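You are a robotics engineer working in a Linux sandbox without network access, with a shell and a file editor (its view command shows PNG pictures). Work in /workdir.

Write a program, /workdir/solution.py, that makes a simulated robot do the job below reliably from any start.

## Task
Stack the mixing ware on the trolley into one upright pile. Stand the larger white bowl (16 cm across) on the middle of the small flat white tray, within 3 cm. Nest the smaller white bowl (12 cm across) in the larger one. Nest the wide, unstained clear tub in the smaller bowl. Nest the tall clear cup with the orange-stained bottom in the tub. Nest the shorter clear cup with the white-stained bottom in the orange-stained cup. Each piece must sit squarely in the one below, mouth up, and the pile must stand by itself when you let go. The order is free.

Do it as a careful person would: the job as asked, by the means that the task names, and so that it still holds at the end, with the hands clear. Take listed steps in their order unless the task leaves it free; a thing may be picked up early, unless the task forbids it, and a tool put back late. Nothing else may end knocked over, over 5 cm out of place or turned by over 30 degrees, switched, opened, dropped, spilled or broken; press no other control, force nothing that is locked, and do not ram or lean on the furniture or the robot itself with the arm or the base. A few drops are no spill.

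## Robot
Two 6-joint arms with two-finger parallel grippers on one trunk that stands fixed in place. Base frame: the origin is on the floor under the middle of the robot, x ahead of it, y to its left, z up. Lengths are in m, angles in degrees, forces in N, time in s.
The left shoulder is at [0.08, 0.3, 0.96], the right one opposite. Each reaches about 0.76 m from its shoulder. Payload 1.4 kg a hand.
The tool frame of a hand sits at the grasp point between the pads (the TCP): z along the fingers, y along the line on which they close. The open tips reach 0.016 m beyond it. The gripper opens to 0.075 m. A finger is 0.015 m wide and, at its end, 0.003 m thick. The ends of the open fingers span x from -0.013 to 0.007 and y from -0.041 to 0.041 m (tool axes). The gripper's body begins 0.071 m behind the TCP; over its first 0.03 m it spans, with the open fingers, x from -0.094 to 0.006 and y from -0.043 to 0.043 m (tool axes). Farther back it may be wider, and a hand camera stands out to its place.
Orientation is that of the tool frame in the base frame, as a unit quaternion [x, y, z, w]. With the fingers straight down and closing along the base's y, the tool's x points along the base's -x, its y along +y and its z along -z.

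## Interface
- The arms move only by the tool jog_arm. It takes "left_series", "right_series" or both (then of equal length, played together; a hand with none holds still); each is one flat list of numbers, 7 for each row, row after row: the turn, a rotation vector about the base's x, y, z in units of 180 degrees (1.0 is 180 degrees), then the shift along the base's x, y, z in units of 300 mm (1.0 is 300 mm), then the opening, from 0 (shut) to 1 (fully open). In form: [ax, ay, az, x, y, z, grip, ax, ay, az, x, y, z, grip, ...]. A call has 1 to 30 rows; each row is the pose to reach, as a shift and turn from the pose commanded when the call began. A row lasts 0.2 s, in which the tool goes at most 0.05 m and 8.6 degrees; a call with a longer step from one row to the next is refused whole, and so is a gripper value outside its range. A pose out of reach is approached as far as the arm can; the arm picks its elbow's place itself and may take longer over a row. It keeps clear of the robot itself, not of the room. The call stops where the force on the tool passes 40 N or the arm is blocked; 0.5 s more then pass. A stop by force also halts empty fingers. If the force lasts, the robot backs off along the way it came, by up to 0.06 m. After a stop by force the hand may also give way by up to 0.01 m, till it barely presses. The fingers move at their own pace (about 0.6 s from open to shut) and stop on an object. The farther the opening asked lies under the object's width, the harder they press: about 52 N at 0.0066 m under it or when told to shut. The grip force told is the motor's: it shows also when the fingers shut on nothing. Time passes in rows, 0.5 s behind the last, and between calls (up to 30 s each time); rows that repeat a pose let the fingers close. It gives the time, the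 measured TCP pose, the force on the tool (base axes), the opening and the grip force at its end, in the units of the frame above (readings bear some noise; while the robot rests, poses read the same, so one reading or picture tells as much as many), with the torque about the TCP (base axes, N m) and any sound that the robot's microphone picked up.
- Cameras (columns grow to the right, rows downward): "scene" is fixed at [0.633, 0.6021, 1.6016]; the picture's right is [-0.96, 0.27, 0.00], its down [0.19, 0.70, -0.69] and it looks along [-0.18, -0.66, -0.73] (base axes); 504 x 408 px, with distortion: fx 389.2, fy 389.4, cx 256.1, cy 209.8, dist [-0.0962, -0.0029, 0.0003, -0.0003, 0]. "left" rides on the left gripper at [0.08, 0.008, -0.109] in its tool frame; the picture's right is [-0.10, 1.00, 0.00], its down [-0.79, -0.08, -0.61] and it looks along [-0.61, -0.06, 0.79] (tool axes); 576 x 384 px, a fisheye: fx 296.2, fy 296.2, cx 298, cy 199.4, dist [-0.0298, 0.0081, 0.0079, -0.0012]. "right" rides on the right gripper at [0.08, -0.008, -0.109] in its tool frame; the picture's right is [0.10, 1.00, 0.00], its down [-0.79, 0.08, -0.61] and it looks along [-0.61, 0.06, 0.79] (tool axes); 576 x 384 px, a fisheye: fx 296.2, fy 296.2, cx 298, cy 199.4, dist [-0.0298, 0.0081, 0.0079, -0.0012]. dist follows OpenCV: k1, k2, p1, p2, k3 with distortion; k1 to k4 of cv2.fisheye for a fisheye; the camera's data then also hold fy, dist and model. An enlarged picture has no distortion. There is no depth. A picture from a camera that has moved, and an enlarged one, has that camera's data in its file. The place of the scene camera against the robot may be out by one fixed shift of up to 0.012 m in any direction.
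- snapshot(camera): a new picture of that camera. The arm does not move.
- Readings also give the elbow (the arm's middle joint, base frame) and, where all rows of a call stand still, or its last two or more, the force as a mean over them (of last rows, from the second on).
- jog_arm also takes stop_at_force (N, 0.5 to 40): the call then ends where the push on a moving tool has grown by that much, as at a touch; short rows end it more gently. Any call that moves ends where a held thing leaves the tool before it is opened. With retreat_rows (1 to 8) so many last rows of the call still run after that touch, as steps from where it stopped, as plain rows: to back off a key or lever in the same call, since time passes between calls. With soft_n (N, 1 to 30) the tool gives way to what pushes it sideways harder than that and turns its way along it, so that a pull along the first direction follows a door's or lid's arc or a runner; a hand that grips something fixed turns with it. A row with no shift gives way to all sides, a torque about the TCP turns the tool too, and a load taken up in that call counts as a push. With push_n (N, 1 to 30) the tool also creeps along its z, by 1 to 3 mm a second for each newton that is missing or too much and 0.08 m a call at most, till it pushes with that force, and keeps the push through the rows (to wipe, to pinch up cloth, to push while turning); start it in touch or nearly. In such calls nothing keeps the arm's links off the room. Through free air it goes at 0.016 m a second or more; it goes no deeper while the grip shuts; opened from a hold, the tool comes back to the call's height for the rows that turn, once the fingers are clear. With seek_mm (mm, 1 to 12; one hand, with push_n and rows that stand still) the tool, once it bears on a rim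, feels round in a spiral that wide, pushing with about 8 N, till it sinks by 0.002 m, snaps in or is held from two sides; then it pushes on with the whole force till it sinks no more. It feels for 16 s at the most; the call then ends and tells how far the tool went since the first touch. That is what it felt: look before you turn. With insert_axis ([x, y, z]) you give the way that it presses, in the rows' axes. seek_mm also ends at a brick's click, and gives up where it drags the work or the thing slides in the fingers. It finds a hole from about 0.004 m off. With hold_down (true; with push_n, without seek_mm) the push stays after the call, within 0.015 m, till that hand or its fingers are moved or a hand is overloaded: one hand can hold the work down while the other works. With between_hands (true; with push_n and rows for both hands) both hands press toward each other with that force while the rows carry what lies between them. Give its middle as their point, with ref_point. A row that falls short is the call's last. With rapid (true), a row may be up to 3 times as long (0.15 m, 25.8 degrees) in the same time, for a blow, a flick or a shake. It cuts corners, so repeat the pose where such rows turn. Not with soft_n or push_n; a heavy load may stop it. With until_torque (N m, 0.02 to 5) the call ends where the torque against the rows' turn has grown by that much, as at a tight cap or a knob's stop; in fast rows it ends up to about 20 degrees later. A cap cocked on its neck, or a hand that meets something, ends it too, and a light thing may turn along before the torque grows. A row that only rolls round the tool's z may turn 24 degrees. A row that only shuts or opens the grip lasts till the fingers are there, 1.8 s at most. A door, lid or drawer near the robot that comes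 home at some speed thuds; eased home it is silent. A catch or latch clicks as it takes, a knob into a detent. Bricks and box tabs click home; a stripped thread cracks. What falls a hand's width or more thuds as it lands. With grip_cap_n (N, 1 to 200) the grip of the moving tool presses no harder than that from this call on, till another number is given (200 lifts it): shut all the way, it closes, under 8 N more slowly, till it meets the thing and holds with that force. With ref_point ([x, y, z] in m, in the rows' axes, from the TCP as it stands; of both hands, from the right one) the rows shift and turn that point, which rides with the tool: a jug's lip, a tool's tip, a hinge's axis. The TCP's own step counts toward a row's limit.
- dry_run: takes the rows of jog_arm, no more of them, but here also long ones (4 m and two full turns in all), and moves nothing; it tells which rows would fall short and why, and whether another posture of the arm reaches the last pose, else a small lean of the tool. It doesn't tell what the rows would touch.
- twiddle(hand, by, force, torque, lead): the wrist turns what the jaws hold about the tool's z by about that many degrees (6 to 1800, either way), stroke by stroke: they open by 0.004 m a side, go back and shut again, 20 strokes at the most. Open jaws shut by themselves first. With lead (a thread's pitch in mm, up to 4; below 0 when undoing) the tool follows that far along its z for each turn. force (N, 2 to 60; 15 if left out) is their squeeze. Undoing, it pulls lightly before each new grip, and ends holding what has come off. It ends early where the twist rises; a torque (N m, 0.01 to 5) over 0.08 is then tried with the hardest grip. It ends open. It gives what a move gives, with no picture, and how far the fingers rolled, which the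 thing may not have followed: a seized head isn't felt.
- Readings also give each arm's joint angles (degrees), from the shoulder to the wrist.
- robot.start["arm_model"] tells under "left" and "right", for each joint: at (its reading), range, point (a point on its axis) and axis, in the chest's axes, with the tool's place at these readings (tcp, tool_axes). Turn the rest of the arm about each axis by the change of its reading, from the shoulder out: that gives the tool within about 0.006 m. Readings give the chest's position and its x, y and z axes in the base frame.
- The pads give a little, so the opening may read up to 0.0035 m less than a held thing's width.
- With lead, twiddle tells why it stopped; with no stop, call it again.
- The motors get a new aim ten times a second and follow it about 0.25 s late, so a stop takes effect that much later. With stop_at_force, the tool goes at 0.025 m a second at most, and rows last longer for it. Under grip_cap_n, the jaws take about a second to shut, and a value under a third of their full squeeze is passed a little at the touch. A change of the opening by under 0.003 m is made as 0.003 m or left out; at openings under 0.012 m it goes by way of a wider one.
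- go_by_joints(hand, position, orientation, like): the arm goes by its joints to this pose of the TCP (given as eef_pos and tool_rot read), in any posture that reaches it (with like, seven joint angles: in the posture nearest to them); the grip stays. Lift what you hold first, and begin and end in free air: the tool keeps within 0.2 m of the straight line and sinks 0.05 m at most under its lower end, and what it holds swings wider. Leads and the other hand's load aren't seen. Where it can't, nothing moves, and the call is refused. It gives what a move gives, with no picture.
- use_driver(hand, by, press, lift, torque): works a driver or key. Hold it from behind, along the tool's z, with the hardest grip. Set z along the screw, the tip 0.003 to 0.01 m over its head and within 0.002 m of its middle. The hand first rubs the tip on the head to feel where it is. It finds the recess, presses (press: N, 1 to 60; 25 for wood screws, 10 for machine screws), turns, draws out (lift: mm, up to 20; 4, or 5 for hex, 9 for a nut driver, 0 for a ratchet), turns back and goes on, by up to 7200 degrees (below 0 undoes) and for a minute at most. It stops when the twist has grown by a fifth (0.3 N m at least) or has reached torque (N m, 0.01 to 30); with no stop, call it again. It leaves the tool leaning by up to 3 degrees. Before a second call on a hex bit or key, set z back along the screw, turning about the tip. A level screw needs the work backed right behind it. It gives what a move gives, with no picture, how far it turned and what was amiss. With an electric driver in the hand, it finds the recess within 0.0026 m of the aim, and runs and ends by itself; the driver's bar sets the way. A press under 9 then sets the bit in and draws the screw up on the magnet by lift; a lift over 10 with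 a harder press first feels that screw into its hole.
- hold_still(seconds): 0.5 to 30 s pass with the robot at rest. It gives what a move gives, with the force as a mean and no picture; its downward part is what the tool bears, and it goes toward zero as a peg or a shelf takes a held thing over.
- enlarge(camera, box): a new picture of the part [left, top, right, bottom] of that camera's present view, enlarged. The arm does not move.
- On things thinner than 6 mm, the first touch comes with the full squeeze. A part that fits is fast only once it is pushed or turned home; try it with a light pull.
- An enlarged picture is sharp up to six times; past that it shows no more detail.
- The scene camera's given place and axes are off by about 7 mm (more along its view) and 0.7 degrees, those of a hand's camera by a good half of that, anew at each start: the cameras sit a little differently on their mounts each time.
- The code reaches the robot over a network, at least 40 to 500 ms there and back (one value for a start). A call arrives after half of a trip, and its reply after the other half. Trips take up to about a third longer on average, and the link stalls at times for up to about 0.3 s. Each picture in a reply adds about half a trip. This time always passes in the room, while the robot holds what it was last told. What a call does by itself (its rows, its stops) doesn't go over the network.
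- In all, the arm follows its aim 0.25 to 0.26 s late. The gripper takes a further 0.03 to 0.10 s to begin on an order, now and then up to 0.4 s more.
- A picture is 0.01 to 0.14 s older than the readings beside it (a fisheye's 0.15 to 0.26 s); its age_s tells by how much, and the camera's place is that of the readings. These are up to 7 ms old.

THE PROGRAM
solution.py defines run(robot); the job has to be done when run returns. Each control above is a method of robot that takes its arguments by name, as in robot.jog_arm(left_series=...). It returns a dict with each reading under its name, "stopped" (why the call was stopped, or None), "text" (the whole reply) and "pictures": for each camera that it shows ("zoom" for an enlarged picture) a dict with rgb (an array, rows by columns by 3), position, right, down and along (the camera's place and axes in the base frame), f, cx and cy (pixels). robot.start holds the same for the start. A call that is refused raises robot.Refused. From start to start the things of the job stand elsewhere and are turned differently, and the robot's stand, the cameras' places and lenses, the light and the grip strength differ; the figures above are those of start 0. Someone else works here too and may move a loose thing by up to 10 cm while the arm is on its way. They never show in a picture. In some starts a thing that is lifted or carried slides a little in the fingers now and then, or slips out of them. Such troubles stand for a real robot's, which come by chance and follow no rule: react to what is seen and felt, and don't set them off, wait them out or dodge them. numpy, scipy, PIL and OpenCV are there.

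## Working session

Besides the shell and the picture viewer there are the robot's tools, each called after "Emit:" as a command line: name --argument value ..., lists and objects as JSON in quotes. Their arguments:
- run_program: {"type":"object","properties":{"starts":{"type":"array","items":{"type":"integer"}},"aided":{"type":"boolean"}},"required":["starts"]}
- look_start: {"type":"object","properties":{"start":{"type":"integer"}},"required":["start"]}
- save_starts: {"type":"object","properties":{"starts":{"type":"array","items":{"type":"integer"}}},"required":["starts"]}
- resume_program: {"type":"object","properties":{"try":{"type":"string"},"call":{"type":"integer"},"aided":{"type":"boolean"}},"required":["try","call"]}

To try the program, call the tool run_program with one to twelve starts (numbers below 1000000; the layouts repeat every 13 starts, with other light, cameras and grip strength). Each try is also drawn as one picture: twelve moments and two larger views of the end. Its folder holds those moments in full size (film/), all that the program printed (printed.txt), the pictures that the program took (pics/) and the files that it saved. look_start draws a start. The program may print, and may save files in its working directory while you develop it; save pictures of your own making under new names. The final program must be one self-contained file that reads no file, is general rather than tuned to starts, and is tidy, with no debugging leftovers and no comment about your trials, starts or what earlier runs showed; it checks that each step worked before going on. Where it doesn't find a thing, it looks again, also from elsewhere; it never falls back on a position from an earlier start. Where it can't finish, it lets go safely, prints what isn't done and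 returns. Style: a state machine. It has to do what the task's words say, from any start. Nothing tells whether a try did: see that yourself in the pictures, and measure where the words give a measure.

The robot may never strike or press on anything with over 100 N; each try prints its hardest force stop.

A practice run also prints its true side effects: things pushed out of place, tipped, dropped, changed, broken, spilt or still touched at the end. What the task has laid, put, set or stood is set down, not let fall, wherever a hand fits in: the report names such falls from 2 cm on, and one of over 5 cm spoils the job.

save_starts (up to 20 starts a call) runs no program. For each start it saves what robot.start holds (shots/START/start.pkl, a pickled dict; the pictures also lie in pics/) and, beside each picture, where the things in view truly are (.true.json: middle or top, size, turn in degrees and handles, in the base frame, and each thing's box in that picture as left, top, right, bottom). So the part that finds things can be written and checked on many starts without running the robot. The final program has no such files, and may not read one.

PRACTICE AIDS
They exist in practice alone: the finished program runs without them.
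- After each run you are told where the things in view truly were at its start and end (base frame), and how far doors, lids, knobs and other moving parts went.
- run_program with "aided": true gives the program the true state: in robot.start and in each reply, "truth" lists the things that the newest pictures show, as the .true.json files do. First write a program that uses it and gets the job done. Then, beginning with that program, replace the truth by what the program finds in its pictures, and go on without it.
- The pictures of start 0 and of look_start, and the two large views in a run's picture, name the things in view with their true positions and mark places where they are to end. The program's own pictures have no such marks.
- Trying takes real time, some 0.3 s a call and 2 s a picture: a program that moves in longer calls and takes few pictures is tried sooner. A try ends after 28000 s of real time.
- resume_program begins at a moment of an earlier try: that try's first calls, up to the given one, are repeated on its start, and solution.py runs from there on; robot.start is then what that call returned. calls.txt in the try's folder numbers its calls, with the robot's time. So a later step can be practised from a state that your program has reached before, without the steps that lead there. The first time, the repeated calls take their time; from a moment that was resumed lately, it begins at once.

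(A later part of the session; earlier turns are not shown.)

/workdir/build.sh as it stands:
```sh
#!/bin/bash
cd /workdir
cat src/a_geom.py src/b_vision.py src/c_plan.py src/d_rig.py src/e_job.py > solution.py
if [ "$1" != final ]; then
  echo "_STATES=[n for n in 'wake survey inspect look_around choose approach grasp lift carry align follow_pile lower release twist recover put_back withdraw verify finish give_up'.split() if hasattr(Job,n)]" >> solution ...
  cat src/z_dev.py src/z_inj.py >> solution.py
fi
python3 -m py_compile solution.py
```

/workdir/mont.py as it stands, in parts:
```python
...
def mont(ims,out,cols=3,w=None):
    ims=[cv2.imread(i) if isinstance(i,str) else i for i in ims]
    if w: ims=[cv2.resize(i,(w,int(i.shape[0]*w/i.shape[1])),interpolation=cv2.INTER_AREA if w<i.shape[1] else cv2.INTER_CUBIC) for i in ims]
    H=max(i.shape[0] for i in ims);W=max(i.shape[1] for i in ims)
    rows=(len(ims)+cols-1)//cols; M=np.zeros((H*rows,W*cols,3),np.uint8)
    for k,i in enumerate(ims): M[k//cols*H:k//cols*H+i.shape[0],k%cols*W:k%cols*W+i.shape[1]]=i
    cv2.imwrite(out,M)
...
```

Emit:
run_program --starts '[104,105,106,107,108,109,110,111,112,113,114,115]' --aided false

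```text
start 104: the program ran to its end; ended at 234 s after 210 calls; force stops 0; side effects: none; picture: runs/014_start104/film.png
truly, at the start (base frame, m): mixing bowl middle [0.728, 0.017, 0.826], turned -8.0 degrees; mixing tray middle [0.458, 0.014, 0.806], turned -168.0 degrees; weighing dish middle [0.484, 0.186, 0.823], turned 174.0 degrees; clear tub middle [0.52, -0.18, 0.85], turned 90.0 degrees; mixing cup middle [0.66, -0.16, 0.87], turned 90.0 degrees; mixing cup middle [0.632, 0.289, 0.855], turned 163.0 degrees; flat brush middle [0.417, -0.376, 0.805], turned 94.0 degrees; flat brush middle [0.461, 0.336, 0.912], turned -96.0 degrees; paint tube middle [0.548, -0.284, 0.812], turned 173.0 degrees; paint tube middle [0.55, -0.364, 0.812], turned -171.0 degrees; round brush middle [0.482, 0.331, 0.906], turned -94.0 degrees; brush tin middle [0.484, 0.353, 0.862], turned 90.0 degrees; flat brush middle [0.493, 0.336, 0.898], turned -93.0 degrees; flat brush middle [0.504, 0.335, 0.905], turned -92.0 degrees; paint tube middle [0.582, -0.442, 0.812], turned -173.0 degrees; paint tube middle [0.604, -0.52, 0.812], turned 151.0 degrees
truly, at the end (base frame, m): mixing bowl middle [0.458, 0.012, 0.838], turned -7.0 degrees; mixing tray middle [0.458, 0.014, 0.806], turned -168.0 degrees; weighing dish middle [0.46, 0.013, 0.839], turned 154.0 degrees; clear tub middle [0.459, 0.013, 0.889], turned 120.0 degrees; mixing cup middle [0.46, 0.014, 0.912], turned 109.0 degrees; mixing cup middle [0.46, 0.014, 0.917], turned 109.0 degrees; flat brush middle [0.461, 0.336, 0.912], turned -96.0 degrees; flat brush middle [0.472, 0.338, 0.896], turned -95.0 degrees; round brush middle [0.482, 0.331, 0.906], turned -94.0 degrees; flat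 brush middle [0.493, 0.336, 0.898], turned -93.0 degrees; flat brush middle [0.504, 0.335, 0.905], turned -92.0 degrees; flat brush middle [0.417, -0.376, 0.805], turned 94.0 degrees; brush tin middle [0.484, 0.353, 0.862], turned 90.0 degrees; paint tube middle [0.548, -0.284, 0.812], turned 173.0 degrees; paint tube middle [0.55, -0.364, 0.812], turned -171.0 degrees
Done: the pile stands 0.2 cm from the middle of the tray.

start 105: the program ran to its end; ended at 208 s after 227 calls; force stops 0; side effects: none; picture: runs/014_start105/film.png
truly, at the start (base frame, m): mixing bowl middle [0.67, 0.038, 0.826], turned 84.0 degrees; mixing tray middle [0.48, 0.0, 0.806], turned 90.0 degrees; weighing dish middle [0.47, 0.2, 0.823], turned 90.0 degrees; clear tub middle [0.47, -0.18, 0.85], turned 90.0 degrees; mixing cup middle [0.629, -0.13, 0.87], turned -31.0 degrees; mixing cup middle [0.685, 0.205, 0.855], turned -35.0 degrees; flat brush middle [0.367, -0.376, 0.805], turned 94.0 degrees; flat brush middle [0.411, 0.336, 0.912], turned -96.0 degrees; round brush middle [0.432, 0.331, 0.906], turned -94.0 degrees; flat brush middle [0.422, 0.338, 0.896], turned -95.0 degrees; paint tube middle [0.498, -0.284, 0.812], turned 173.0 degrees; flat brush middle [0.443, 0.336, 0.898], turned -93.0 degrees; flat brush middle [0.454, 0.335, 0.905], turned -92.0 degrees; paint tube middle [0.5, -0.364, 0.812], turned -171.0 degrees; brush tin middle [0.434, 0.353, 0.862], turned 90.0 degrees; paint tube middle [0.532, -0.442, 0.812], turned -173.0 degrees
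truly, at the end (base frame, m): mixing bowl middle [0.479, -0.002, 0.838], turned 84.0 degrees; mixing tray middle [0.48, 0.0, 0.806], turned 90.0 degrees; weighing dish middle [0.482, -0.005, 0.839], turned 87.0 degrees; clear tub middle [0.482, -0.003, 0.888], turned 133.0 degrees; mixing cup middle [0.49, -0.004, 0.912], turned -11.0 degrees; mixing cup middle [0.49, -0.004, 0.917], turned -47.0 degrees; flat brush middle [0.411, 0.336, 0.912], turned -96.0 degrees; round brush middle [0.432, 0.331, 0.906], turned -94.0 degrees; flat brush middle [0.422, 0.338, 0.896], turned -95.0 degrees; flat brush middle [0.443, 0.336, 0.898], turned -93.0 degrees; flat brush middle [0.454, 0.335, 0.905], turned -92.0 degrees; brush tin middle [0.434, 0.353, 0.862], turned 90.0 degrees; flat brush middle [0.367, -0.376, 0.805], turned 94.0 degrees; paint tube middle [0.498, -0.284, 0.812], turned 173.0 degrees; paint tube middle [0.5, -0.364, 0.812], turned -171.0 degrees; paint tube middle [0.532, -0.442, 0.812], turned -173.0 degrees
Done: the pile stands 0.2 cm from the middle of the tray.

start 106: the program ran to its end; ended at 183 s after 204 calls; force stops 0; side effects: none; picture: runs/014_start106/film.png
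truly, at the start (base frame, m): mixing bowl middle [0.637, 0.012, 0.826], turned 19.0 degrees; mixing tray middle [0.373, 0.027, 0.806], turned 167.0 degrees; weighing dish middle [0.547, 0.23, 0.823], turned -112.0 degrees; clear tub middle [0.426, -0.173, 0.85], turned -173.0 degrees; mixing cup middle [0.56, -0.16, 0.87], turned 90.0 degrees; mixing cup middle [0.7, 0.197, 0.855], turned -122.0 degrees; paint tube middle [0.448, -0.284, 0.812], turned 173.0 degrees; flat brush middle [0.404, 0.335, 0.905], turned -92.0 degrees; paint tube middle [0.45, -0.364, 0.812], turned -171.0 degrees; flat brush middle [0.393, 0.336, 0.898], turned -94.0 degrees; round brush middle [0.382, 0.331, 0.906], turned -95.0 degrees; brush tin middle [0.384, 0.353, 0.862], turned 90.0 degrees; flat brush middle [0.372, 0.338, 0.896], turned -96.0 degrees; flat brush middle [0.317, -0.376, 0.805], turned 94.0 degrees; flat brush middle [0.361, 0.336, 0.912], turned -97.0 degrees; paint tube middle [0.482, -0.442, 0.812], turned -173.0 degrees
truly, at the end (base frame, m): mixing bowl middle [0.369, 0.024, 0.838], turned 31.0 degrees; mixing tray middle [0.373, 0.027, 0.806], turned 167.0 degrees; weighing dish middle [0.369, 0.024, 0.839], turned -119.0 degrees; clear tub middle [0.369, 0.023, 0.889], turned -124.0 degrees; mixing cup middle [0.372, 0.023, 0.912], turned 120.0 degrees; mixing cup middle [0.372, 0.023, 0.917], turned -132.0 degrees; flat brush middle [0.361, 0.336, 0.912], turned -97.0 degrees; round brush middle [0.382, 0.331, 0.906], turned -95.0 degrees; flat brush middle [0.372, 0.338, 0.896], turned -96.0 degrees; flat brush middle [0.393, 0.336, 0.898], turned -94.0 degrees; flat brush middle [0.404, 0.335, 0.905], turned -92.0 degrees; brush tin middle [0.384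, 0.353, 0.862], turned 90.0 degrees; flat brush middle [0.317, -0.376, 0.805], turned 94.0 degrees; paint tube middle [0.448, -0.284, 0.812], turned 173.0 degrees; paint tube middle [0.45, -0.364, 0.812], turned -171.0 degrees; paint tube middle [0.482, -0.442, 0.812], turned -173.0 degrees
Done: the pile stands 0.6 cm from the middle of the tray.

start 107: the program ran to its end; ended at 222 s after 221 calls; force stops 0; side effects: none; picture: runs/014_start107/film.png
truly, at the start (base frame, m): mixing bowl middle [0.71, 0.0, 0.826], turned 90.0 degrees; mixing tray middle [0.416, -0.005, 0.806], turned 164.0 degrees; weighing dish middle [0.428, 0.178, 0.823], turned 100.0 degrees; clear tub middle [0.52, -0.18, 0.85], turned 90.0 degrees; mixing cup middle [0.66, -0.16, 0.87], turned 90.0 degrees; mixing cup middle [0.702, 0.236, 0.855], turned -94.0 degrees; flat brush middle [0.417, -0.376, 0.805], turned 94.0 degrees; flat brush middle [0.461, 0.336, 0.912], turned -96.0 degrees; paint tube middle [0.548, -0.284, 0.812], turned 173.0 degrees; paint tube middle [0.55, -0.364, 0.812], turned -171.0 degrees; round brush middle [0.482, 0.331, 0.906], turned -94.0 degrees; brush tin middle [0.484, 0.353, 0.862], turned 90.0 degrees; flat brush middle [0.493, 0.336, 0.898], turned -93.0 degrees; flat brush middle [0.504, 0.335, 0.905], turned -92.0 degrees; paint tube middle [0.582, -0.442, 0.812], turned -173.0 degrees; paint tube middle [0.604, -0.52, 0.812], turned 151.0 degrees
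truly, at the end (base frame, m): mixing bowl middle [0.411, -0.002, 0.838], turned 90.0 degrees; mixing tray middle [0.416, -0.005, 0.806], turned 164.0 degrees; weighing dish middle [0.413, -0.006, 0.839], turned 88.0 degrees; clear tub middle [0.413, -0.006, 0.889], turned 108.0 degrees; mixing cup middle [0.414, -0.004, 0.912], turned 92.0 degrees; mixing cup middle [0.414, -0.004, 0.917], turned -124.0 degrees; flat brush middle [0.461, 0.336, 0.912], turned -96.0 degrees; flat brush middle [0.472, 0.338, 0.896], turned -95.0 degrees; round brush middle [0.482, 0.331, 0.906], turned -94.0 degrees; flat brush middle [0.493, 0.336, 0.898], turned -93.0 degrees; flat brush middle [0.504, 0.335, 0.905], turned -92.0 degrees; brush tin middle [0.484, 0.353, 0.862], turned 90.0 degrees; flat brush middle [0.417, -0.376, 0.805], turned 94.0 degrees; paint tube middle [0.548, -0.284, 0.812], turned 173.0 degrees; paint tube middle [0.55, -0.364, 0.812], turned -171.0 degrees
Done: the pile stands 0.5 cm from the middle of the tray.

start 108: the program ran to its end; ended at 251 s after 215 calls; force stops 0; side effects: none; picture: runs/014_start108/film.png
truly, at the start (base frame, m): mixing bowl middle [0.633, 0.056, 0.826], turned 162.0 degrees; mixing tray middle [0.36, 0.069, 0.806], turned -162.0 degrees; weighing dish middle [0.42, 0.25, 0.823], turned 90.0 degrees; clear tub middle [0.42, -0.13, 0.85], turned 90.0 degrees; mixing cup middle [0.56, -0.11, 0.87], turned 90.0 degrees; mixing cup middle [0.649, 0.309, 0.855], turned -129.0 degrees; paint tube middle [0.45, -0.314, 0.812], turned -171.0 degrees; paint tube middle [0.448, -0.234, 0.812], turned 173.0 degrees; flat brush middle [0.317, -0.326, 0.805], turned 94.0 degrees; flat brush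 middle [0.404, 0.385, 0.905], turned -92.0 degrees; flat brush middle [0.393, 0.386, 0.898], turned -93.0 degrees; paint tube middle [0.482, -0.392, 0.812], turned -173.0 degrees; brush tin middle [0.384, 0.403, 0.862], turned 90.0 degrees; paint tube middle [0.504, -0.47, 0.812], turned 151.0 degrees; paint tube middle [0.725, -0.29, 0.816], turned 176.0 degrees; palette tray middle [0.718, -0.321, 0.812], turned 93.0 degrees
truly, at the end (base frame, m): mixing bowl middle [0.361, 0.068, 0.838], turned 171.0 degrees; mixing tray middle [0.36, 0.069, 0.806], turned -162.0 degrees; weighing dish middle [0.361, 0.067, 0.839], turned 93.0 degrees; clear tub middle [0.361, 0.067, 0.889], turned 91.0 degrees; mixing cup middle [0.363, 0.068, 0.912], turned 133.0 degrees; mixing cup middle [0.363, 0.068, 0.917], turned -155.0 degrees; flat brush middle [0.361, 0.386, 0.912], turned -96.0 degrees; round brush middle [0.382, 0.381, 0.906], turned -94.0 degrees; flat brush middle [0.372, 0.388, 0.896], turned -95.0 degrees; flat brush middle [0.404, 0.385, 0.905], turned -92.0 degrees; flat brush middle [0.393, 0.386, 0.898], turned -93.0 degrees; flat brush middle [0.317, -0.326, 0.805], turned 94.0 degrees; brush tin middle [0.384, 0.403, 0.862], turned 90.0 degrees; paint tube middle [0.45, -0.314, 0.812], turned -171.0 degrees; paint tube middle [0.448, -0.234, 0.812], turned 173.0 degrees; paint tube middle [0.482, -0.392, 0.812], turned -173.0 degrees
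Done: the pile stands 0.2 cm from the middle of the tray.

start 109: the program ran to its end; ended at 287 s after 206 calls; force stops 0; side effects: none; picture: runs/014_start109/film.png
truly, at the start (base frame, m): mixing bowl middle [0.628, 0.028, 0.826], turned -94.0 degrees; mixing tray middle [0.345, -0.015, 0.806], turned -173.0 degrees; weighing dish middle [0.382, 0.156, 0.823], turned 83.0 degrees; clear tub middle [0.42, -0.18, 0.85], turned 90.0 degrees; mixing cup middle [0.582, -0.136, 0.87], turned -99.0 degrees; mixing cup middle [0.687, 0.174, 0.855], turned 7.0 degrees; paint tube middle [0.448, -0.284, 0.812], turned 173.0 degrees; flat brush middle [0.404, 0.335, 0.905], turned -92.0 degrees; paint tube middle [0.45, -0.364, 0.812], turned -171.0 degrees; flat brush middle [0.393, 0.336, 0.898], turned -93.0 degrees; round brush middle [0.382, 0.331, 0.906], turned -94.0 degrees; brush tin middle [0.384, 0.353, 0.862], turned 90.0 degrees; flat brush middle [0.372, 0.338, 0.896], turned -95.0 degrees; flat brush middle [0.317, -0.376, 0.805], turned 94.0 degrees; flat brush middle [0.361, 0.336, 0.912], turned -96.0 degrees; paint tube middle [0.482, -0.442, 0.812], turned -173.0 degrees
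truly, at the end (base frame, m): mixing bowl middle [0.345, -0.015, 0.838], turned -94.0 degrees; mixing tray middle [0.345, -0.015, 0.806], turned -173.0 degrees; weighing dish middle [0.347, -0.017, 0.839], turned 83.0 degrees; clear tub middle [0.347, -0.017, 0.889], turned 131.0 degrees; mixing cup middle [0.348, -0.016, 0.912], turned -98.0 degrees; mixing cup middle [0.348, -0.016, 0.917], turned -26.0 degrees; flat brush middle [0.361, 0.336, 0.912], turned -96.0 degrees; round brush middle [0.382, 0.331, 0.906], turned -94.0 degrees; flat brush middle [0.372, 0.338, 0.896], turned -95.0 degrees; flat brush middle [0.404, 0.335, 0.905], turned -92.0 degrees; flat brush middle [0.393, 0.336, 0.898], turned -93.0 degrees; brush tin middle [0.384, 0.353, 0.862], turned 90.0 degrees; flat brush middle [0.317, -0.376, 0.805], turned 94.0 degrees; paint tube middle [0.448, -0.284, 0.812], turned 173.0 degrees; paint tube middle [0.45, -0.364, 0.812], turned -171.0 degrees; paint tube middle [0.482, -0.442, 0.812], turned -173.0 degrees
Done: the pile stands 0.2 cm from the middle of the tray.

start 110: the program ran to its end; ended at 212 s after 208 calls; force stops 0; side effects: none; picture: runs/014_start110/film.png
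truly, at the start (base frame, m): mixing bowl middle [0.721, 0.092, 0.826], turned 124.0 degrees; mixing tray middle [0.463, 0.095, 0.806], turned -2.0 degrees; weighing dish middle [0.47, 0.25, 0.823], turned 90.0 degrees; clear tub middle [0.47, -0.13, 0.85], turned 90.0 degrees; mixing cup middle [0.61, -0.11, 0.87], turned 90.0 degrees; mixing cup middle [0.726, 0.266, 0.855], turned -168.0 degrees; flat brush middle [0.367, -0.326, 0.805], turned 94.0 degrees; paint tube middle [0.5, -0.314, 0.812], turned -171.0 degrees; flat brush middle [0.411, 0.386, 0.912], turned -96.0 degrees; paint tube middle [0.498, -0.234, 0.812], turned 173.0 degrees; flat brush middle [0.422, 0.388, 0.896], turned -95.0 degrees; round brush middle [0.432, 0.381, 0.906], turned -94.0 degrees; flat brush middle [0.443, 0.386, 0.898], turned -93.0 degrees; brush tin middle [0.434, 0.403, 0.862], turned 90.0 degrees; flat brush middle [0.454, 0.385, 0.905], turned -92.0 degrees; paint tube middle [0.532, -0.392, 0.812], turned -173.0 degrees
truly, at the end (base frame, m): mixing bowl middle [0.463, 0.094, 0.838], turned 117.0 degrees; mixing tray middle [0.463, 0.095, 0.806], turned -2.0 degrees; weighing dish middle [0.464, 0.092, 0.839], turned 64.0 degrees; clear tub middle [0.464, 0.092, 0.889], turned 118.0 degrees; mixing cup middle [0.468, 0.091, 0.912], turned 131.0 degrees; mixing cup middle [0.468, 0.091, 0.917], turned -157.0 degrees; flat brush middle [0.411, 0.386, 0.912], turned -96.0 degrees; round brush middle [0.432, 0.381, 0.906], turned -94.0 degrees; flat brush middle [0.422, 0.388, 0.896], turned -95.0 degrees; flat brush middle [0.443, 0.386, 0.898], turned -93.0 degrees; flat brush middle [0.454, 0.385, 0.905], turned -92.0 degrees; flat brush middle [0.367, -0.326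, 0.805], turned 94.0 degrees; brush tin middle [0.434, 0.403, 0.862], turned 90.0 degrees; paint tube middle [0.5, -0.314, 0.812], turned -171.0 degrees; paint tube middle [0.498, -0.234, 0.812], turned 173.0 degrees; paint tube middle [0.532, -0.392, 0.812], turned -173.0 degrees
Done: the pile stands 0.2 cm from the middle of the tray.

start 111: the program ran to its end; ended at 238 s after 204 calls; force stops 0; side effects: none; picture: runs/014_start111/film.png
truly, at the start (base frame, m): mixing bowl middle [0.734, 0.033, 0.826], turned -85.0 degrees; mixing tray middle [0.494, 0.016, 0.806], turned -163.0 degrees; weighing dish middle [0.52, 0.2, 0.823], turned 90.0 degrees; clear tub middle [0.52, -0.18, 0.85], turned 90.0 degrees; mixing cup middle [0.66, -0.16, 0.87], turned 90.0 degrees; mixing cup middle [0.705, 0.218, 0.855], turned -113.0 degrees; flat brush middle [0.417, -0.376, 0.805], turned 94.0 degrees; flat brush middle [0.461, 0.336, 0.912], turned -96.0 degrees; paint tube middle [0.548, -0.284, 0.812], turned 173.0 degrees; paint tube middle [0.55, -0.364, 0.812], turned -171.0 degrees; round brush middle [0.482, 0.331, 0.906], turned -94.0 degrees; brush tin middle [0.484, 0.353, 0.862], turned 90.0 degrees; flat brush middle [0.493, 0.336, 0.898], turned -93.0 degrees; flat brush middle [0.504, 0.335, 0.905], turned -92.0 degrees; paint tube middle [0.582, -0.442, 0.812], turned -173.0 degrees; paint tube middle [0.604, -0.52, 0.812], turned 151.0 degrees
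truly, at the end (base frame, m): mixing bowl middle [0.494, 0.015, 0.838], turned -86.0 degrees; mixing tray middle [0.494, 0.016, 0.806], turned -163.0 degrees; weighing dish middle [0.493, 0.015, 0.839], turned 93.0 degrees; clear tub middle [0.493, 0.015, 0.889], turned 120.0 degrees; mixing cup middle [0.494, 0.014, 0.912], turned 102.0 degrees; mixing cup middle [0.493, 0.014, 0.917], turned -114.0 degrees; flat brush middle [0.461, 0.336, 0.912], turned -96.0 degrees; flat brush middle [0.472, 0.338, 0.896], turned -95.0 degrees; round brush middle [0.482, 0.331, 0.906], turned -94.0 degrees; flat brush middle [0.493, 0.336, 0.898], turned -93.0 degrees; flat brush middle [0.504, 0.335, 0.905], turned -92.0 degrees; brush tin middle [0.484, 0.353, 0.862], turned 90.0 degrees; flat brush middle [0.417, -0.376, 0.805], turned 94.0 degrees; paint tube middle [0.548, -0.284, 0.812], turned 173.0 degrees; paint tube middle [0.55, -0.364, 0.812], turned -171.0 degrees
Done: the pile stands 0.0 cm from the middle of the tray.

start 112: the program ran to its end; ended at 212 s after 198 calls; force stops 0; side effects: none; picture: runs/014_start112/film.png
truly, at the start (base frame, m): mixing bowl middle [0.705, 0.023, 0.826], turned 173.0 degrees; mixing tray middle [0.411, -0.023, 0.806], turned -177.0 degrees; weighing dish middle [0.476, 0.181, 0.823], turned -9.0 degrees; clear tub middle [0.52, -0.18, 0.85], turned 90.0 degrees; mixing cup middle [0.66, -0.16, 0.87], turned 90.0 degrees; mixing cup middle [0.676, 0.209, 0.855], turned -119.0 degrees; flat brush middle [0.417, -0.376, 0.805], turned 94.0 degrees; flat brush middle [0.461, 0.336, 0.912], turned -96.0 degrees; paint tube middle [0.548, -0.284, 0.812], turned 173.0 degrees; paint tube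 middle [0.55, -0.364, 0.812], turned -171.0 degrees; round brush middle [0.482, 0.331, 0.906], turned -94.0 degrees; brush tin middle [0.484, 0.353, 0.862], turned 90.0 degrees; flat brush middle [0.493, 0.336, 0.898], turned -93.0 degrees; flat brush middle [0.504, 0.335, 0.905], turned -92.0 degrees; paint tube middle [0.582, -0.442, 0.812], turned -173.0 degrees; paint tube middle [0.604, -0.52, 0.812], turned 151.0 degrees
truly, at the end (base frame, m): mixing bowl middle [0.408, -0.024, 0.838], turned 173.0 degrees; mixing tray middle [0.411, -0.023, 0.806], turned -177.0 degrees; weighing dish middle [0.408, -0.026, 0.839], turned -28.0 degrees; clear tub middle [0.407, -0.026, 0.889], turned 100.0 degrees; mixing cup middle [0.408, -0.025, 0.912], turned 104.0 degrees; mixing cup middle [0.408, -0.025, 0.917], turned -148.0 degrees; flat brush middle [0.461, 0.336, 0.912], turned -96.0 degrees; flat brush middle [0.472, 0.338, 0.896], turned -95.0 degrees; round brush middle [0.482, 0.331, 0.906], turned -94.0 degrees; flat brush middle [0.493, 0.336, 0.898], turned -93.0 degrees; flat brush middle [0.504, 0.335, 0.905], turned -92.0 degrees; brush tin middle [0.484, 0.353, 0.862], turned 90.0 degrees; flat brush middle [0.417, -0.376, 0.805], turned 94.0 degrees; paint tube middle [0.548, -0.284, 0.812], turned 173.0 degrees; paint tube middle [0.55, -0.364, 0.812], turned -171.0 degrees
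Done: the pile stands 0.2 cm from the middle of the tray.

start 113: the program ran to its end; ended at 268 s after 223 calls; force stops 0; side effects: none; picture: runs/014_start113/film.png
truly, at the start (base frame, m): mixing bowl middle [0.684, 0.07, 0.826], turned -86.0 degrees; mixing tray middle [0.444, 0.074, 0.806], turned -92.0 degrees; weighing dish middle [0.47, 0.25, 0.823], turned 90.0 degrees; clear tub middle [0.47, -0.13, 0.85], turned 90.0 degrees; mixing cup middle [0.614, -0.077, 0.87], turned 88.0 degrees; mixing cup middle [0.637, 0.26, 0.855], turned -59.0 degrees; flat brush middle [0.367, -0.326, 0.805], turned 94.0 degrees; paint tube middle [0.5, -0.314, 0.812], turned -171.0 degrees; flat brush middle [0.411, 0.386, 0.912], turned -96.0 degrees; paint tube middle [0.498, -0.234, 0.812], turned 173.0 degrees; flat brush middle [0.422, 0.388, 0.896], turned -95.0 degrees; round brush middle [0.432, 0.381, 0.906], turned -94.0 degrees; flat brush middle [0.443, 0.386, 0.898], turned -93.0 degrees; brush tin middle [0.434, 0.403, 0.862], turned 90.0 degrees; flat brush middle [0.454, 0.385, 0.905], turned -92.0 degrees; paint tube middle [0.532, -0.392, 0.812], turned -173.0 degrees
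truly, at the end (base frame, m): mixing bowl middle [0.445, 0.075, 0.838], turned -86.0 degrees; mixing tray middle [0.444, 0.074, 0.806], turned -92.0 degrees; weighing dish middle [0.444, 0.075, 0.839], turned 102.0 degrees; clear tub middle [0.444, 0.075, 0.889], turned 119.0 degrees; mixing cup middle [0.445, 0.074, 0.912], turned 127.0 degrees; mixing cup middle [0.444, 0.074, 0.917], turned -89.0 degrees; flat brush middle [0.411, 0.386, 0.912], turned -96.0 degrees; round brush middle [0.432, 0.381, 0.906], turned -94.0 degrees; flat brush middle [0.422, 0.388, 0.896], turned -95.0 degrees; flat brush middle [0.443, 0.386, 0.898], turned -93.0 degrees; flat brush middle [0.454, 0.385, 0.905], turned -92.0 degrees; flat brush middle [0.367, -0.326, 0.805], turned 94.0 degrees; brush tin middle [0.434, 0.403, 0.862], turned 90.0 degrees; paint tube middle [0.5, -0.314, 0.812], turned -171.0 degrees; paint tube middle [0.498, -0.234, 0.812], turned 173.0 degrees; paint tube middle [0.532, -0.392, 0.812], turned -173.0 degrees
Done: the pile stands 0.1 cm from the middle of the tray.

start 114: the program ran to its end; ended at 202 s after 212 calls; force stops 0; side effects: none; picture: runs/014_start114/film.png
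truly, at the start (base frame, m): mixing bowl middle [0.582, -0.003, 0.826], turned -77.0 degrees; mixing tray middle [0.381, 0.009, 0.806], turned -88.0 degrees; weighing dish middle [0.429, 0.19, 0.823], turned -91.0 degrees; clear tub middle [0.42, -0.18, 0.85], turned 90.0 degrees; mixing cup middle [0.56, -0.16, 0.87], turned 90.0 degrees; mixing cup middle [0.584, 0.163, 0.855], turned -88.0 degrees; paint tube middle [0.448, -0.284, 0.812], turned 173.0 degrees; flat brush middle [0.404, 0.335, 0.905], turned -92.0 degrees; paint tube middle [0.45, -0.364, 0.812], turned -171.0 degrees; flat brush middle [0.393, 0.336, 0.898], turned -93.0 degrees; round brush middle [0.382, 0.331, 0.906], turned -94.0 degrees; brush tin middle [0.384, 0.353, 0.862], turned 90.0 degrees; flat brush middle [0.372, 0.338, 0.896], turned -95.0 degrees; flat brush middle [0.317, -0.376, 0.805], turned 94.0 degrees; flat brush middle [0.361, 0.336, 0.912], turned -96.0 degrees; paint tube middle [0.482, -0.442, 0.812], turned -173.0 degrees
truly, at the end (base frame, m): mixing bowl middle [0.38, 0.01, 0.838], turned -77.0 degrees; mixing tray middle [0.381, 0.009, 0.806], turned -88.0 degrees; weighing dish middle [0.38, 0.011, 0.839], turned -98.0 degrees; clear tub middle [0.38, 0.011, 0.889], turned 131.0 degrees; mixing cup middle [0.385, 0.011, 0.912], turned 120.0 degrees; mixing cup middle [0.385, 0.011, 0.917], turned -60.0 degrees; flat brush middle [0.361, 0.336, 0.912], turned -96.0 degrees; round brush middle [0.382, 0.331, 0.906], turned -94.0 degrees; flat brush middle [0.372, 0.338, 0.896], turned -95.0 degrees; flat brush middle [0.404, 0.335, 0.905], turned -92.0 degrees; flat brush middle [0.393, 0.336, 0.898], turned -93.0 degrees; brush tin middle [0.384, 0.353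, 0.862], turned 90.0 degrees; flat brush middle [0.317, -0.376, 0.805], turned 94.0 degrees; paint tube middle [0.448, -0.284, 0.812], turned 173.0 degrees; paint tube middle [0.45, -0.364, 0.812], turned -171.0 degrees; paint tube middle [0.482, -0.442, 0.812], turned -173.0 degrees
Done: the pile stands 0.2 cm from the middle of the tray.

start 115: the program ran to its end; ended at 269 s after 222 calls; force stops 0; side effects: none; picture: runs/014_start115/film.png
truly, at the start (base frame, m): mixing bowl middle [0.714, 0.017, 0.826], turned 95.0 degrees; mixing tray middle [0.486, 0.008, 0.806], turned 23.0 degrees; weighing dish middle [0.536, 0.194, 0.823], turned -90.0 degrees; clear tub middle [0.52, -0.18, 0.85], turned 90.0 degrees; mixing cup middle [0.66, -0.16, 0.87], turned 90.0 degrees; mixing cup middle [0.725, 0.188, 0.855], turned -110.0 degrees; flat brush middle [0.417, -0.376, 0.805], turned 94.0 degrees; flat brush middle [0.461, 0.336, 0.912], turned -96.0 degrees; paint tube middle [0.548, -0.284, 0.812], turned 173.0 degrees; flat brush middle [0.472, 0.338, 0.896], turned -95.0 degrees; paint tube middle [0.55, -0.364, 0.812], turned -171.0 degrees; round brush middle [0.482, 0.331, 0.906], turned -94.0 degrees; brush tin middle [0.484, 0.353, 0.862], turned 90.0 degrees; flat brush middle [0.493, 0.336, 0.898], turned -93.0 degrees; flat brush middle [0.504, 0.335, 0.905], turned -92.0 degrees; paint tube middle [0.582, -0.442, 0.812], turned -173.0 degrees
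truly, at the end (base frame, m): mixing bowl middle [0.486, 0.009, 0.838], turned 115.0 degrees; mixing tray middle [0.486, 0.008, 0.806], turned 23.0 degrees; weighing dish middle [0.488, 0.007, 0.839], turned -97.0 degrees; clear tub middle [0.488, 0.007, 0.889], turned 109.0 degrees; mixing cup middle [0.494, 0.006, 0.912], turned 108.0 degrees; mixing cup middle [0.494, 0.006, 0.917], turned -108.0 degrees; flat brush middle [0.461, 0.336, 0.912], turned -96.0 degrees; flat brush middle [0.472, 0.338, 0.896], turned -95.0 degrees; round brush middle [0.482, 0.331, 0.906], turned -94.0 degrees; flat brush middle [0.493, 0.336, 0.898], turned -93.0 degrees; flat brush middle [0.504, 0.335, 0.905], turned -92.0 degrees; brush tin middle [0.484, 0.353, 0.862], turned 90.0 degrees; flat brush middle [0.417, -0.376, 0.805], turned 94.0 degrees; paint tube middle [0.548, -0.284, 0.812], turned 173.0 degrees; paint tube middle [0.55, -0.364, 0.812], turned -171.0 degrees
Done: the pile stands 0.1 cm from the middle of the tray.
```

View /workdir/runs/014_start105/film.png

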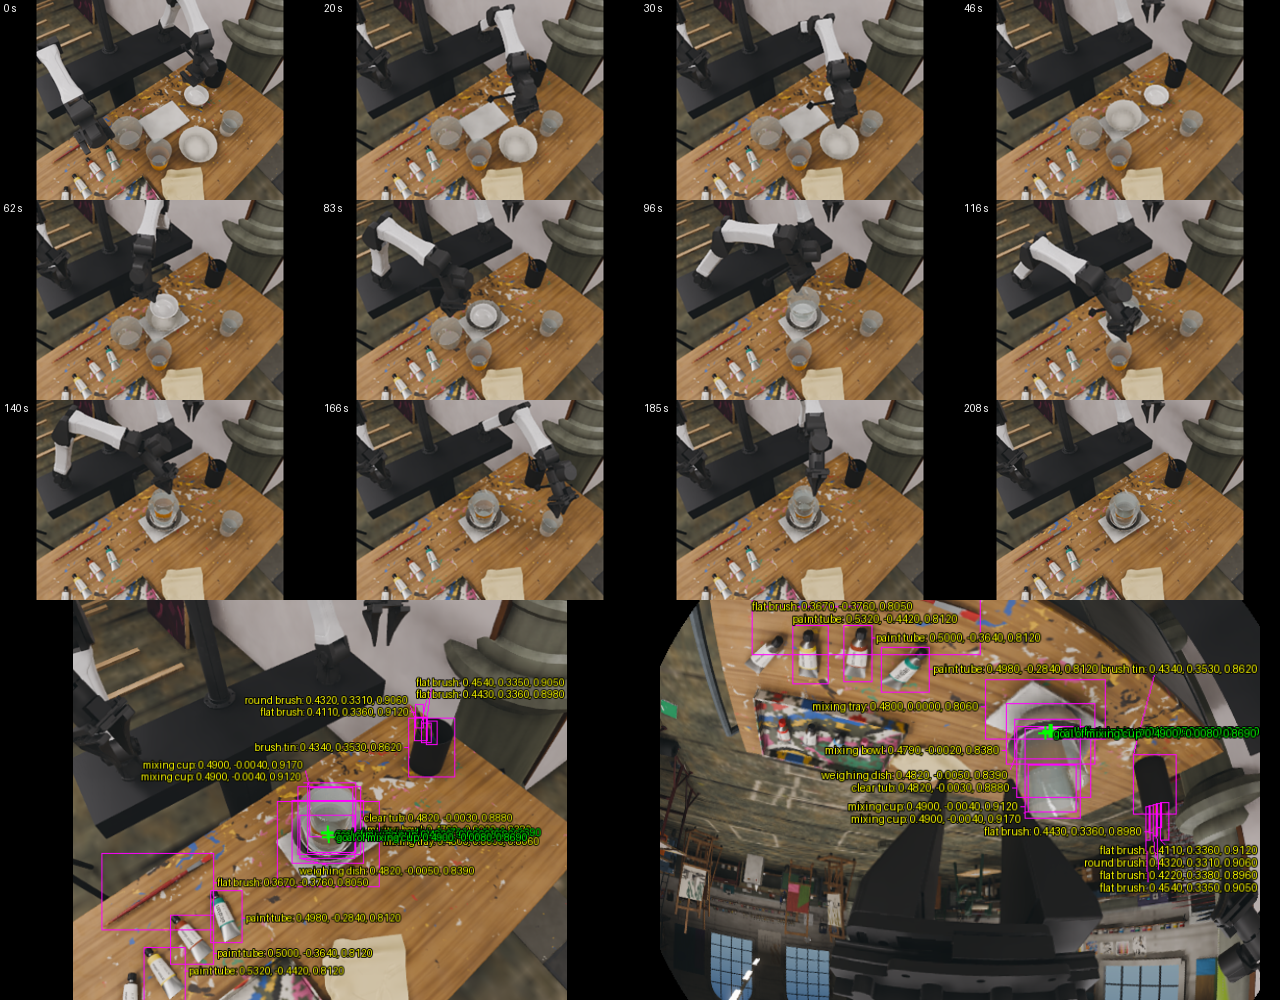

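```bash
cd /workdir && cp solution.py solution_v1_12of12.py && cp -r src src_v1 && ls runs/014_start105 runs/014_start105/film && cat runs/014_start105/printed.txt; cat mont.py
```

```text
runs/014_start105:
calls.txt
film
film.png
pics
printed.txt
solution.py

runs/014_start105/film:
00_0s.png
01_20s.png
02_30s.png
03_46s.png
04_62s.png
05_83s.png
06_96s.png
07_116s.png
08_140s.png
09_166s.png
10_185s.png
11_208s.png
Done: the pile stands 0.2 cm from the middle of the tray.
import sys,cv2,numpy as np
def mont(ims,out,cols=3,w=None):
    ims=[cv2.imread(i) if isinstance(i,str) else i for i in ims]
    if w: ims=[cv2.resize(i,(w,int(i.shape[0]*w/i.shape[1])),interpolation=cv2.INTER_AREA if w<i.shape[1] else cv2.INTER_CUBIC) for i in ims]
    H=max(i.shape[0] for i in ims);W=max(i.shape[1] for i in ims)
    rows=(len(ims)+cols-1)//cols; M=np.zeros((H*rows,W*cols,3),np.uint8)
    for k,i in enumerate(ims): M[k//cols*H:k//cols*H+i.shape[0],k%cols*W:k%cols*W+i.shape[1]]=i
    cv2.imwrite(out,M)
if __name__=='__main__': mont(sys.argv[3:],sys.argv[1],int(sys.argv[2]))
```

```bash
cd /workdir && ls runs/014_start105/pics | grep png | tail -12; python3 - <<'E'
import glob,cv2
from mont import mont
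ims=[]
for s in range(104,116):
    f=sorted(glob.glob(f'runs/014_start{s}/pics/*.png'))[-1]
    i=cv2.imread(f); i=cv2.resize(i,(420,340)); cv2.putText(i,str(s),(5,22),0,0.8,(0,255,255),2); ims.append(i)
mont(ims,'v/a.png',4)
E
```

```text
225_left.png
226_zoom.png
227_zoom.png
235_zoom.png
241_left.png
242_zoom.png
243_zoom.png
248_zoom.png
252_left.png
253_zoom.png
254_zoom.png
255_zoom.png
```

View /workdir/v/a.png

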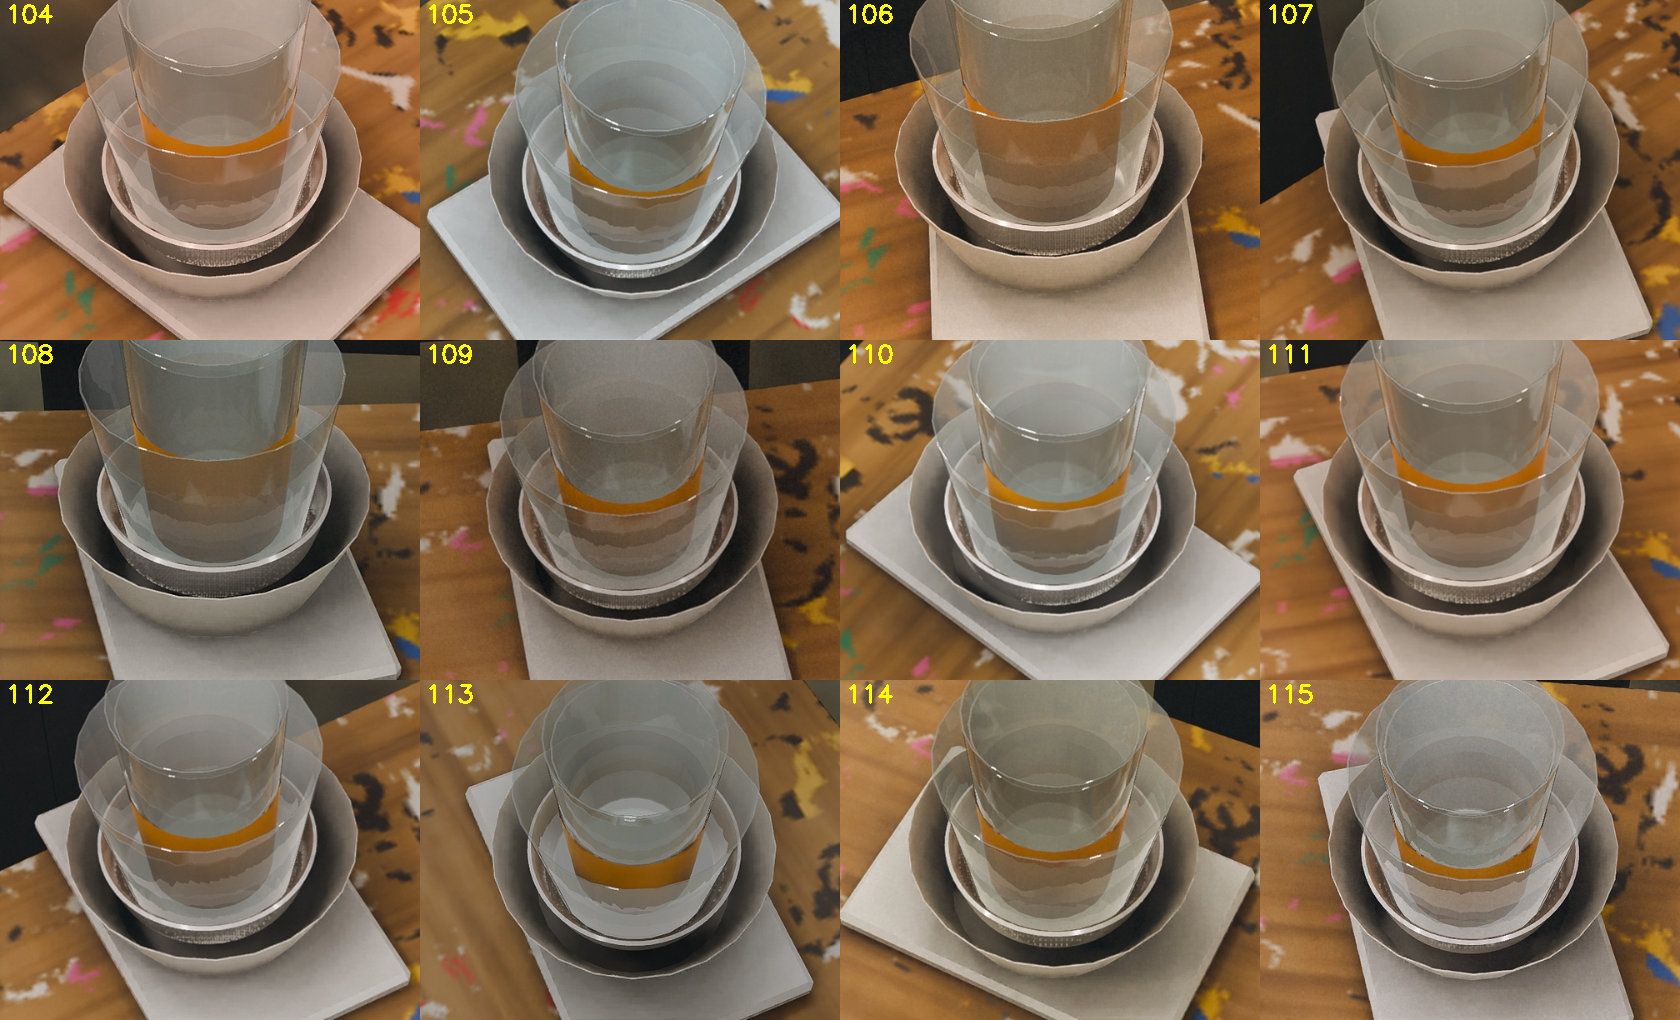

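```bash
cd /workdir && cat > solution.py <<'E'
def run(robot):
    for cam in ("scene",):
        r = robot.snapshot(camera=cam)
        for o in r.get("truth") or []:
            if o["name"] in ("mixing bowl", "weighing dish", "clear tub", "mixing cup"):
                print(o["name"], o["centre"], "tilt", o["tilt"])
E
tail -3 runs/014_start105/calls.txt | cut -c1-200; tail -2 runs/014_start115/calls.txt | cut -c1-200; grep -n "" runs/014_start105/calls.txt | sed -n 75,185p | cut -c1-110 | awk 'NR%1==0' | head -120
```

```text
225 207.8 s enlarge
226 208.0 s enlarge
227 208.2 s enlarge
221 268.0 s enlarge
222 268.5 s enlarge
75:75 68.5 s snapshot
76:76 68.7 s enlarge
77:77 68.8 s enlarge
78:78 70.2 s jog_arm
79:79 71.4 s jog_arm
80:80 73.2 s jog_arm
81:81 76.7 s jog_arm
82:82 76.8 s snapshot
83:83 77.2 s enlarge
84:84 77.4 s enlarge
85:85 77.6 s enlarge
86:86 77.9 s enlarge
87:87 78.0 s enlarge
88:88 81.2 s jog_arm
89:89 81.3 s snapshot
90:90 83.1 s jog_arm
91:91 84.1 s jog_arm
92:92 85.1 s jog_arm
93:93 86.4 s jog_arm
94:94 86.5 s snapshot
95:95 88.1 s jog_arm
96:96 89.3 s jog_arm
97:97 90.7 s jog_arm
98:98 91.9 s jog_arm
99:99 92.0 s snapshot
100:100 92.2 s enlarge
101:101 95.6 s jog_arm
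102:102 95.7 s snapshot
103:103 95.9 s enlarge
104:104 96.1 s enlarge
105:105 97.4 s jog_arm
106:106 98.6 s jog_arm
107:107 99.6 s jog_arm
108:108 100.6 s jog_arm
109:109 100.7 s snapshot
110:110 100.9 s enlarge
111:111 101.1 s enlarge
112:112 102.7 s jog_arm
113:113 102.8 s snapshot
114:114 103.0 s enlarge
115:115 103.2 s enlarge
116:116 104.3 s jog_arm
117:117 105.5 s jog_arm
118:118 107.3 s jog_arm
119:119 110.8 s jog_arm
120:120 110.9 s snapshot
121:121 111.3 s enlarge
122:122 111.5 s enlarge
123:123 111.8 s enlarge
124:124 112.0 s enlarge
125:125 116.1 s jog_arm
126:126 116.2 s snapshot
127:127 117.7 s jog_arm
128:128 118.7 s jog_arm
129:129 120.1 s jog_arm
130:130 120.2 s snapshot
131:131 121.5 s jog_arm
132:132 122.5 s jog_arm
133:133 123.5 s jog_arm
134:134 124.5 s jog_arm
135:135 125.5 s jog_arm
136:136 126.8 s jog_arm
137:137 128.2 s jog_arm
138:138 128.3 s snapshot
139:139 128.6 s enlarge
140:140 132.4 s jog_arm
141:141 132.5 s snapshot
142:142 132.8 s enlarge
143:143 132.9 s enlarge
144:144 134.5 s jog_arm
145:145 135.4 s jog_arm
146:146 135.5 s snapshot
147:147 135.8 s enlarge
148:148 135.9 s enlarge
149:149 137.9 s jog_arm
150:150 138.0 s snapshot
151:151 138.2 s enlarge
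152:152 138.3 s enlarge
153:153 139.9 s jog_arm
154:154 140.0 s snapshot
155:155 140.2 s enlarge
156:156 140.4 s enlarge
157:157 141.7 s jog_arm
158:158 142.7 s jog_arm
159:159 143.7 s jog_arm
160:160 144.6 s jog_arm
161:161 145.6 s jog_arm
162:162 147.2 s jog_arm
163:163 149.0 s jog_arm
164:164 152.3 s jog_arm
165:165 152.4 s snapshot
166:166 152.9 s enlarge
167:167 153.2 s enlarge
168:168 153.4 s enlarge
169:169 157.9 s jog_arm
170:170 158.0 s snapshot
171:171 159.2 s jog_arm
172:172 160.7 s jog_arm
173:173 160.7 s snapshot
174:174 162.2 s jog_arm
175:175 163.2 s jog_arm
176:176 164.2 s jog_arm
177:177 165.2 s jog_arm
178:178 166.5 s jog_arm
179:179 167.7 s jog_arm
180:180 169.0 s jog_arm
181:181 169.1 s snapshot
182:182 169.4 s enlarge
183:183 174.1 s jog_arm
184:184 174.1 s snapshot
185:185 174.3 s enlarge
```

Emit:
resume_program --try "runs/014_start105" --call 227 --aided true

```text
start 105: the program ran to its end; ended at 208 s after 1 calls; force stops 0; side effects: none; picture: runs/015_start105/film.png
truly, at the start (base frame, m): mixing bowl middle [0.67, 0.038, 0.826], turned 84.0 degrees; mixing tray middle [0.48, 0.0, 0.806], turned 90.0 degrees; weighing dish middle [0.47, 0.2, 0.823], turned 90.0 degrees; clear tub middle [0.47, -0.18, 0.85], turned 90.0 degrees; mixing cup middle [0.629, -0.13, 0.87], turned -31.0 degrees; mixing cup middle [0.685, 0.205, 0.855], turned -35.0 degrees; flat brush middle [0.367, -0.376, 0.805], turned 94.0 degrees; flat brush middle [0.411, 0.336, 0.912], turned -96.0 degrees; round brush middle [0.432, 0.331, 0.906], turned -94.0 degrees; flat brush middle [0.422, 0.338, 0.896], turned -95.0 degrees; paint tube middle [0.498, -0.284, 0.812], turned 173.0 degrees; flat brush middle [0.443, 0.336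, 0.898], turned -93.0 degrees; flat brush middle [0.454, 0.335, 0.905], turned -92.0 degrees; paint tube middle [0.5, -0.364, 0.812], turned -171.0 degrees; brush tin middle [0.434, 0.353, 0.862], turned 90.0 degrees; paint tube middle [0.532, -0.442, 0.812], turned -173.0 degrees
truly, at the end (base frame, m): mixing bowl middle [0.479, -0.002, 0.838], turned 84.0 degrees; mixing tray middle [0.48, 0.0, 0.806], turned 90.0 degrees; weighing dish middle [0.482, -0.005, 0.839], turned 87.0 degrees; clear tub middle [0.482, -0.003, 0.888], turned 133.0 degrees; mixing cup middle [0.49, -0.004, 0.912], turned -11.0 degrees; mixing cup middle [0.49, -0.004, 0.917], turned -47.0 degrees; flat brush middle [0.411, 0.336, 0.912], turned -96.0 degrees; round brush middle [0.432, 0.331, 0.906], turned -94.0 degrees; flat brush middle [0.422, 0.338, 0.896], turned -95.0 degrees; flat brush middle [0.443, 0.336, 0.898], turned -93.0 degrees; flat brush middle [0.454, 0.335, 0.905], turned -92.0 degrees; brush tin middle [0.434, 0.353, 0.862], turned 90.0 degrees; flat brush middle [0.367, -0.376, 0.805], turned 94.0 degrees; paint tube middle [0.498, -0.284, 0.812], turned 173.0 degrees; paint tube middle [0.5, -0.364, 0.812], turned -171.0 degrees; paint tube middle [0.532, -0.442, 0.812], turned -173.0 degrees
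mixing bowl [0.479, -0.002, 0.838] tilt 0
weighing dish [0.482, -0.005, 0.839] tilt 0
clear tub [0.482, -0.003, 0.888] tilt 3
mixing cup [0.49, -0.004, 0.912] tilt 3
mixing cup [0.49, -0.004, 0.917] tilt 3
```

```bash
cd /workdir && ./build.sh && cat lg.py | head -30
```

```text
import sys,re,glob
# lg.py RUN first last [regex] : compact view of dev.txt between call numbers
t=open(glob.glob(f'runs/{sys.argv[1]}')[0]+'/dev.txt').read().split('\n'); a,b=int(sys.argv[2]),int(sys.argv[3]); pat=sys.argv[4] if len(sys.argv)>4 else '.'
n=0
for l in t:
    m=re.match(r'\s+#(\d+)',l)
    if m: n=max(n,int(m.group(1)))
    if a<=n<=b and (re.search(pat,l) or l.startswith(('==','!!'))):
        l=re.sub(r'\s+',' ',l).replace('[ ','[').replace(' ]',']').replace('cam/tool','T').replace('/1.0','').replace('. ',' ').replace('.]',']').replace(' level ',' ')
        l=re.sub(r'\(true \[.*?\] tilt','(t',l); l=re.sub(r' F \[.*?\]','',l) if len(sys.argv)<6 else l
        print(l,end=' ' if l.startswith('==') else '\n')
```

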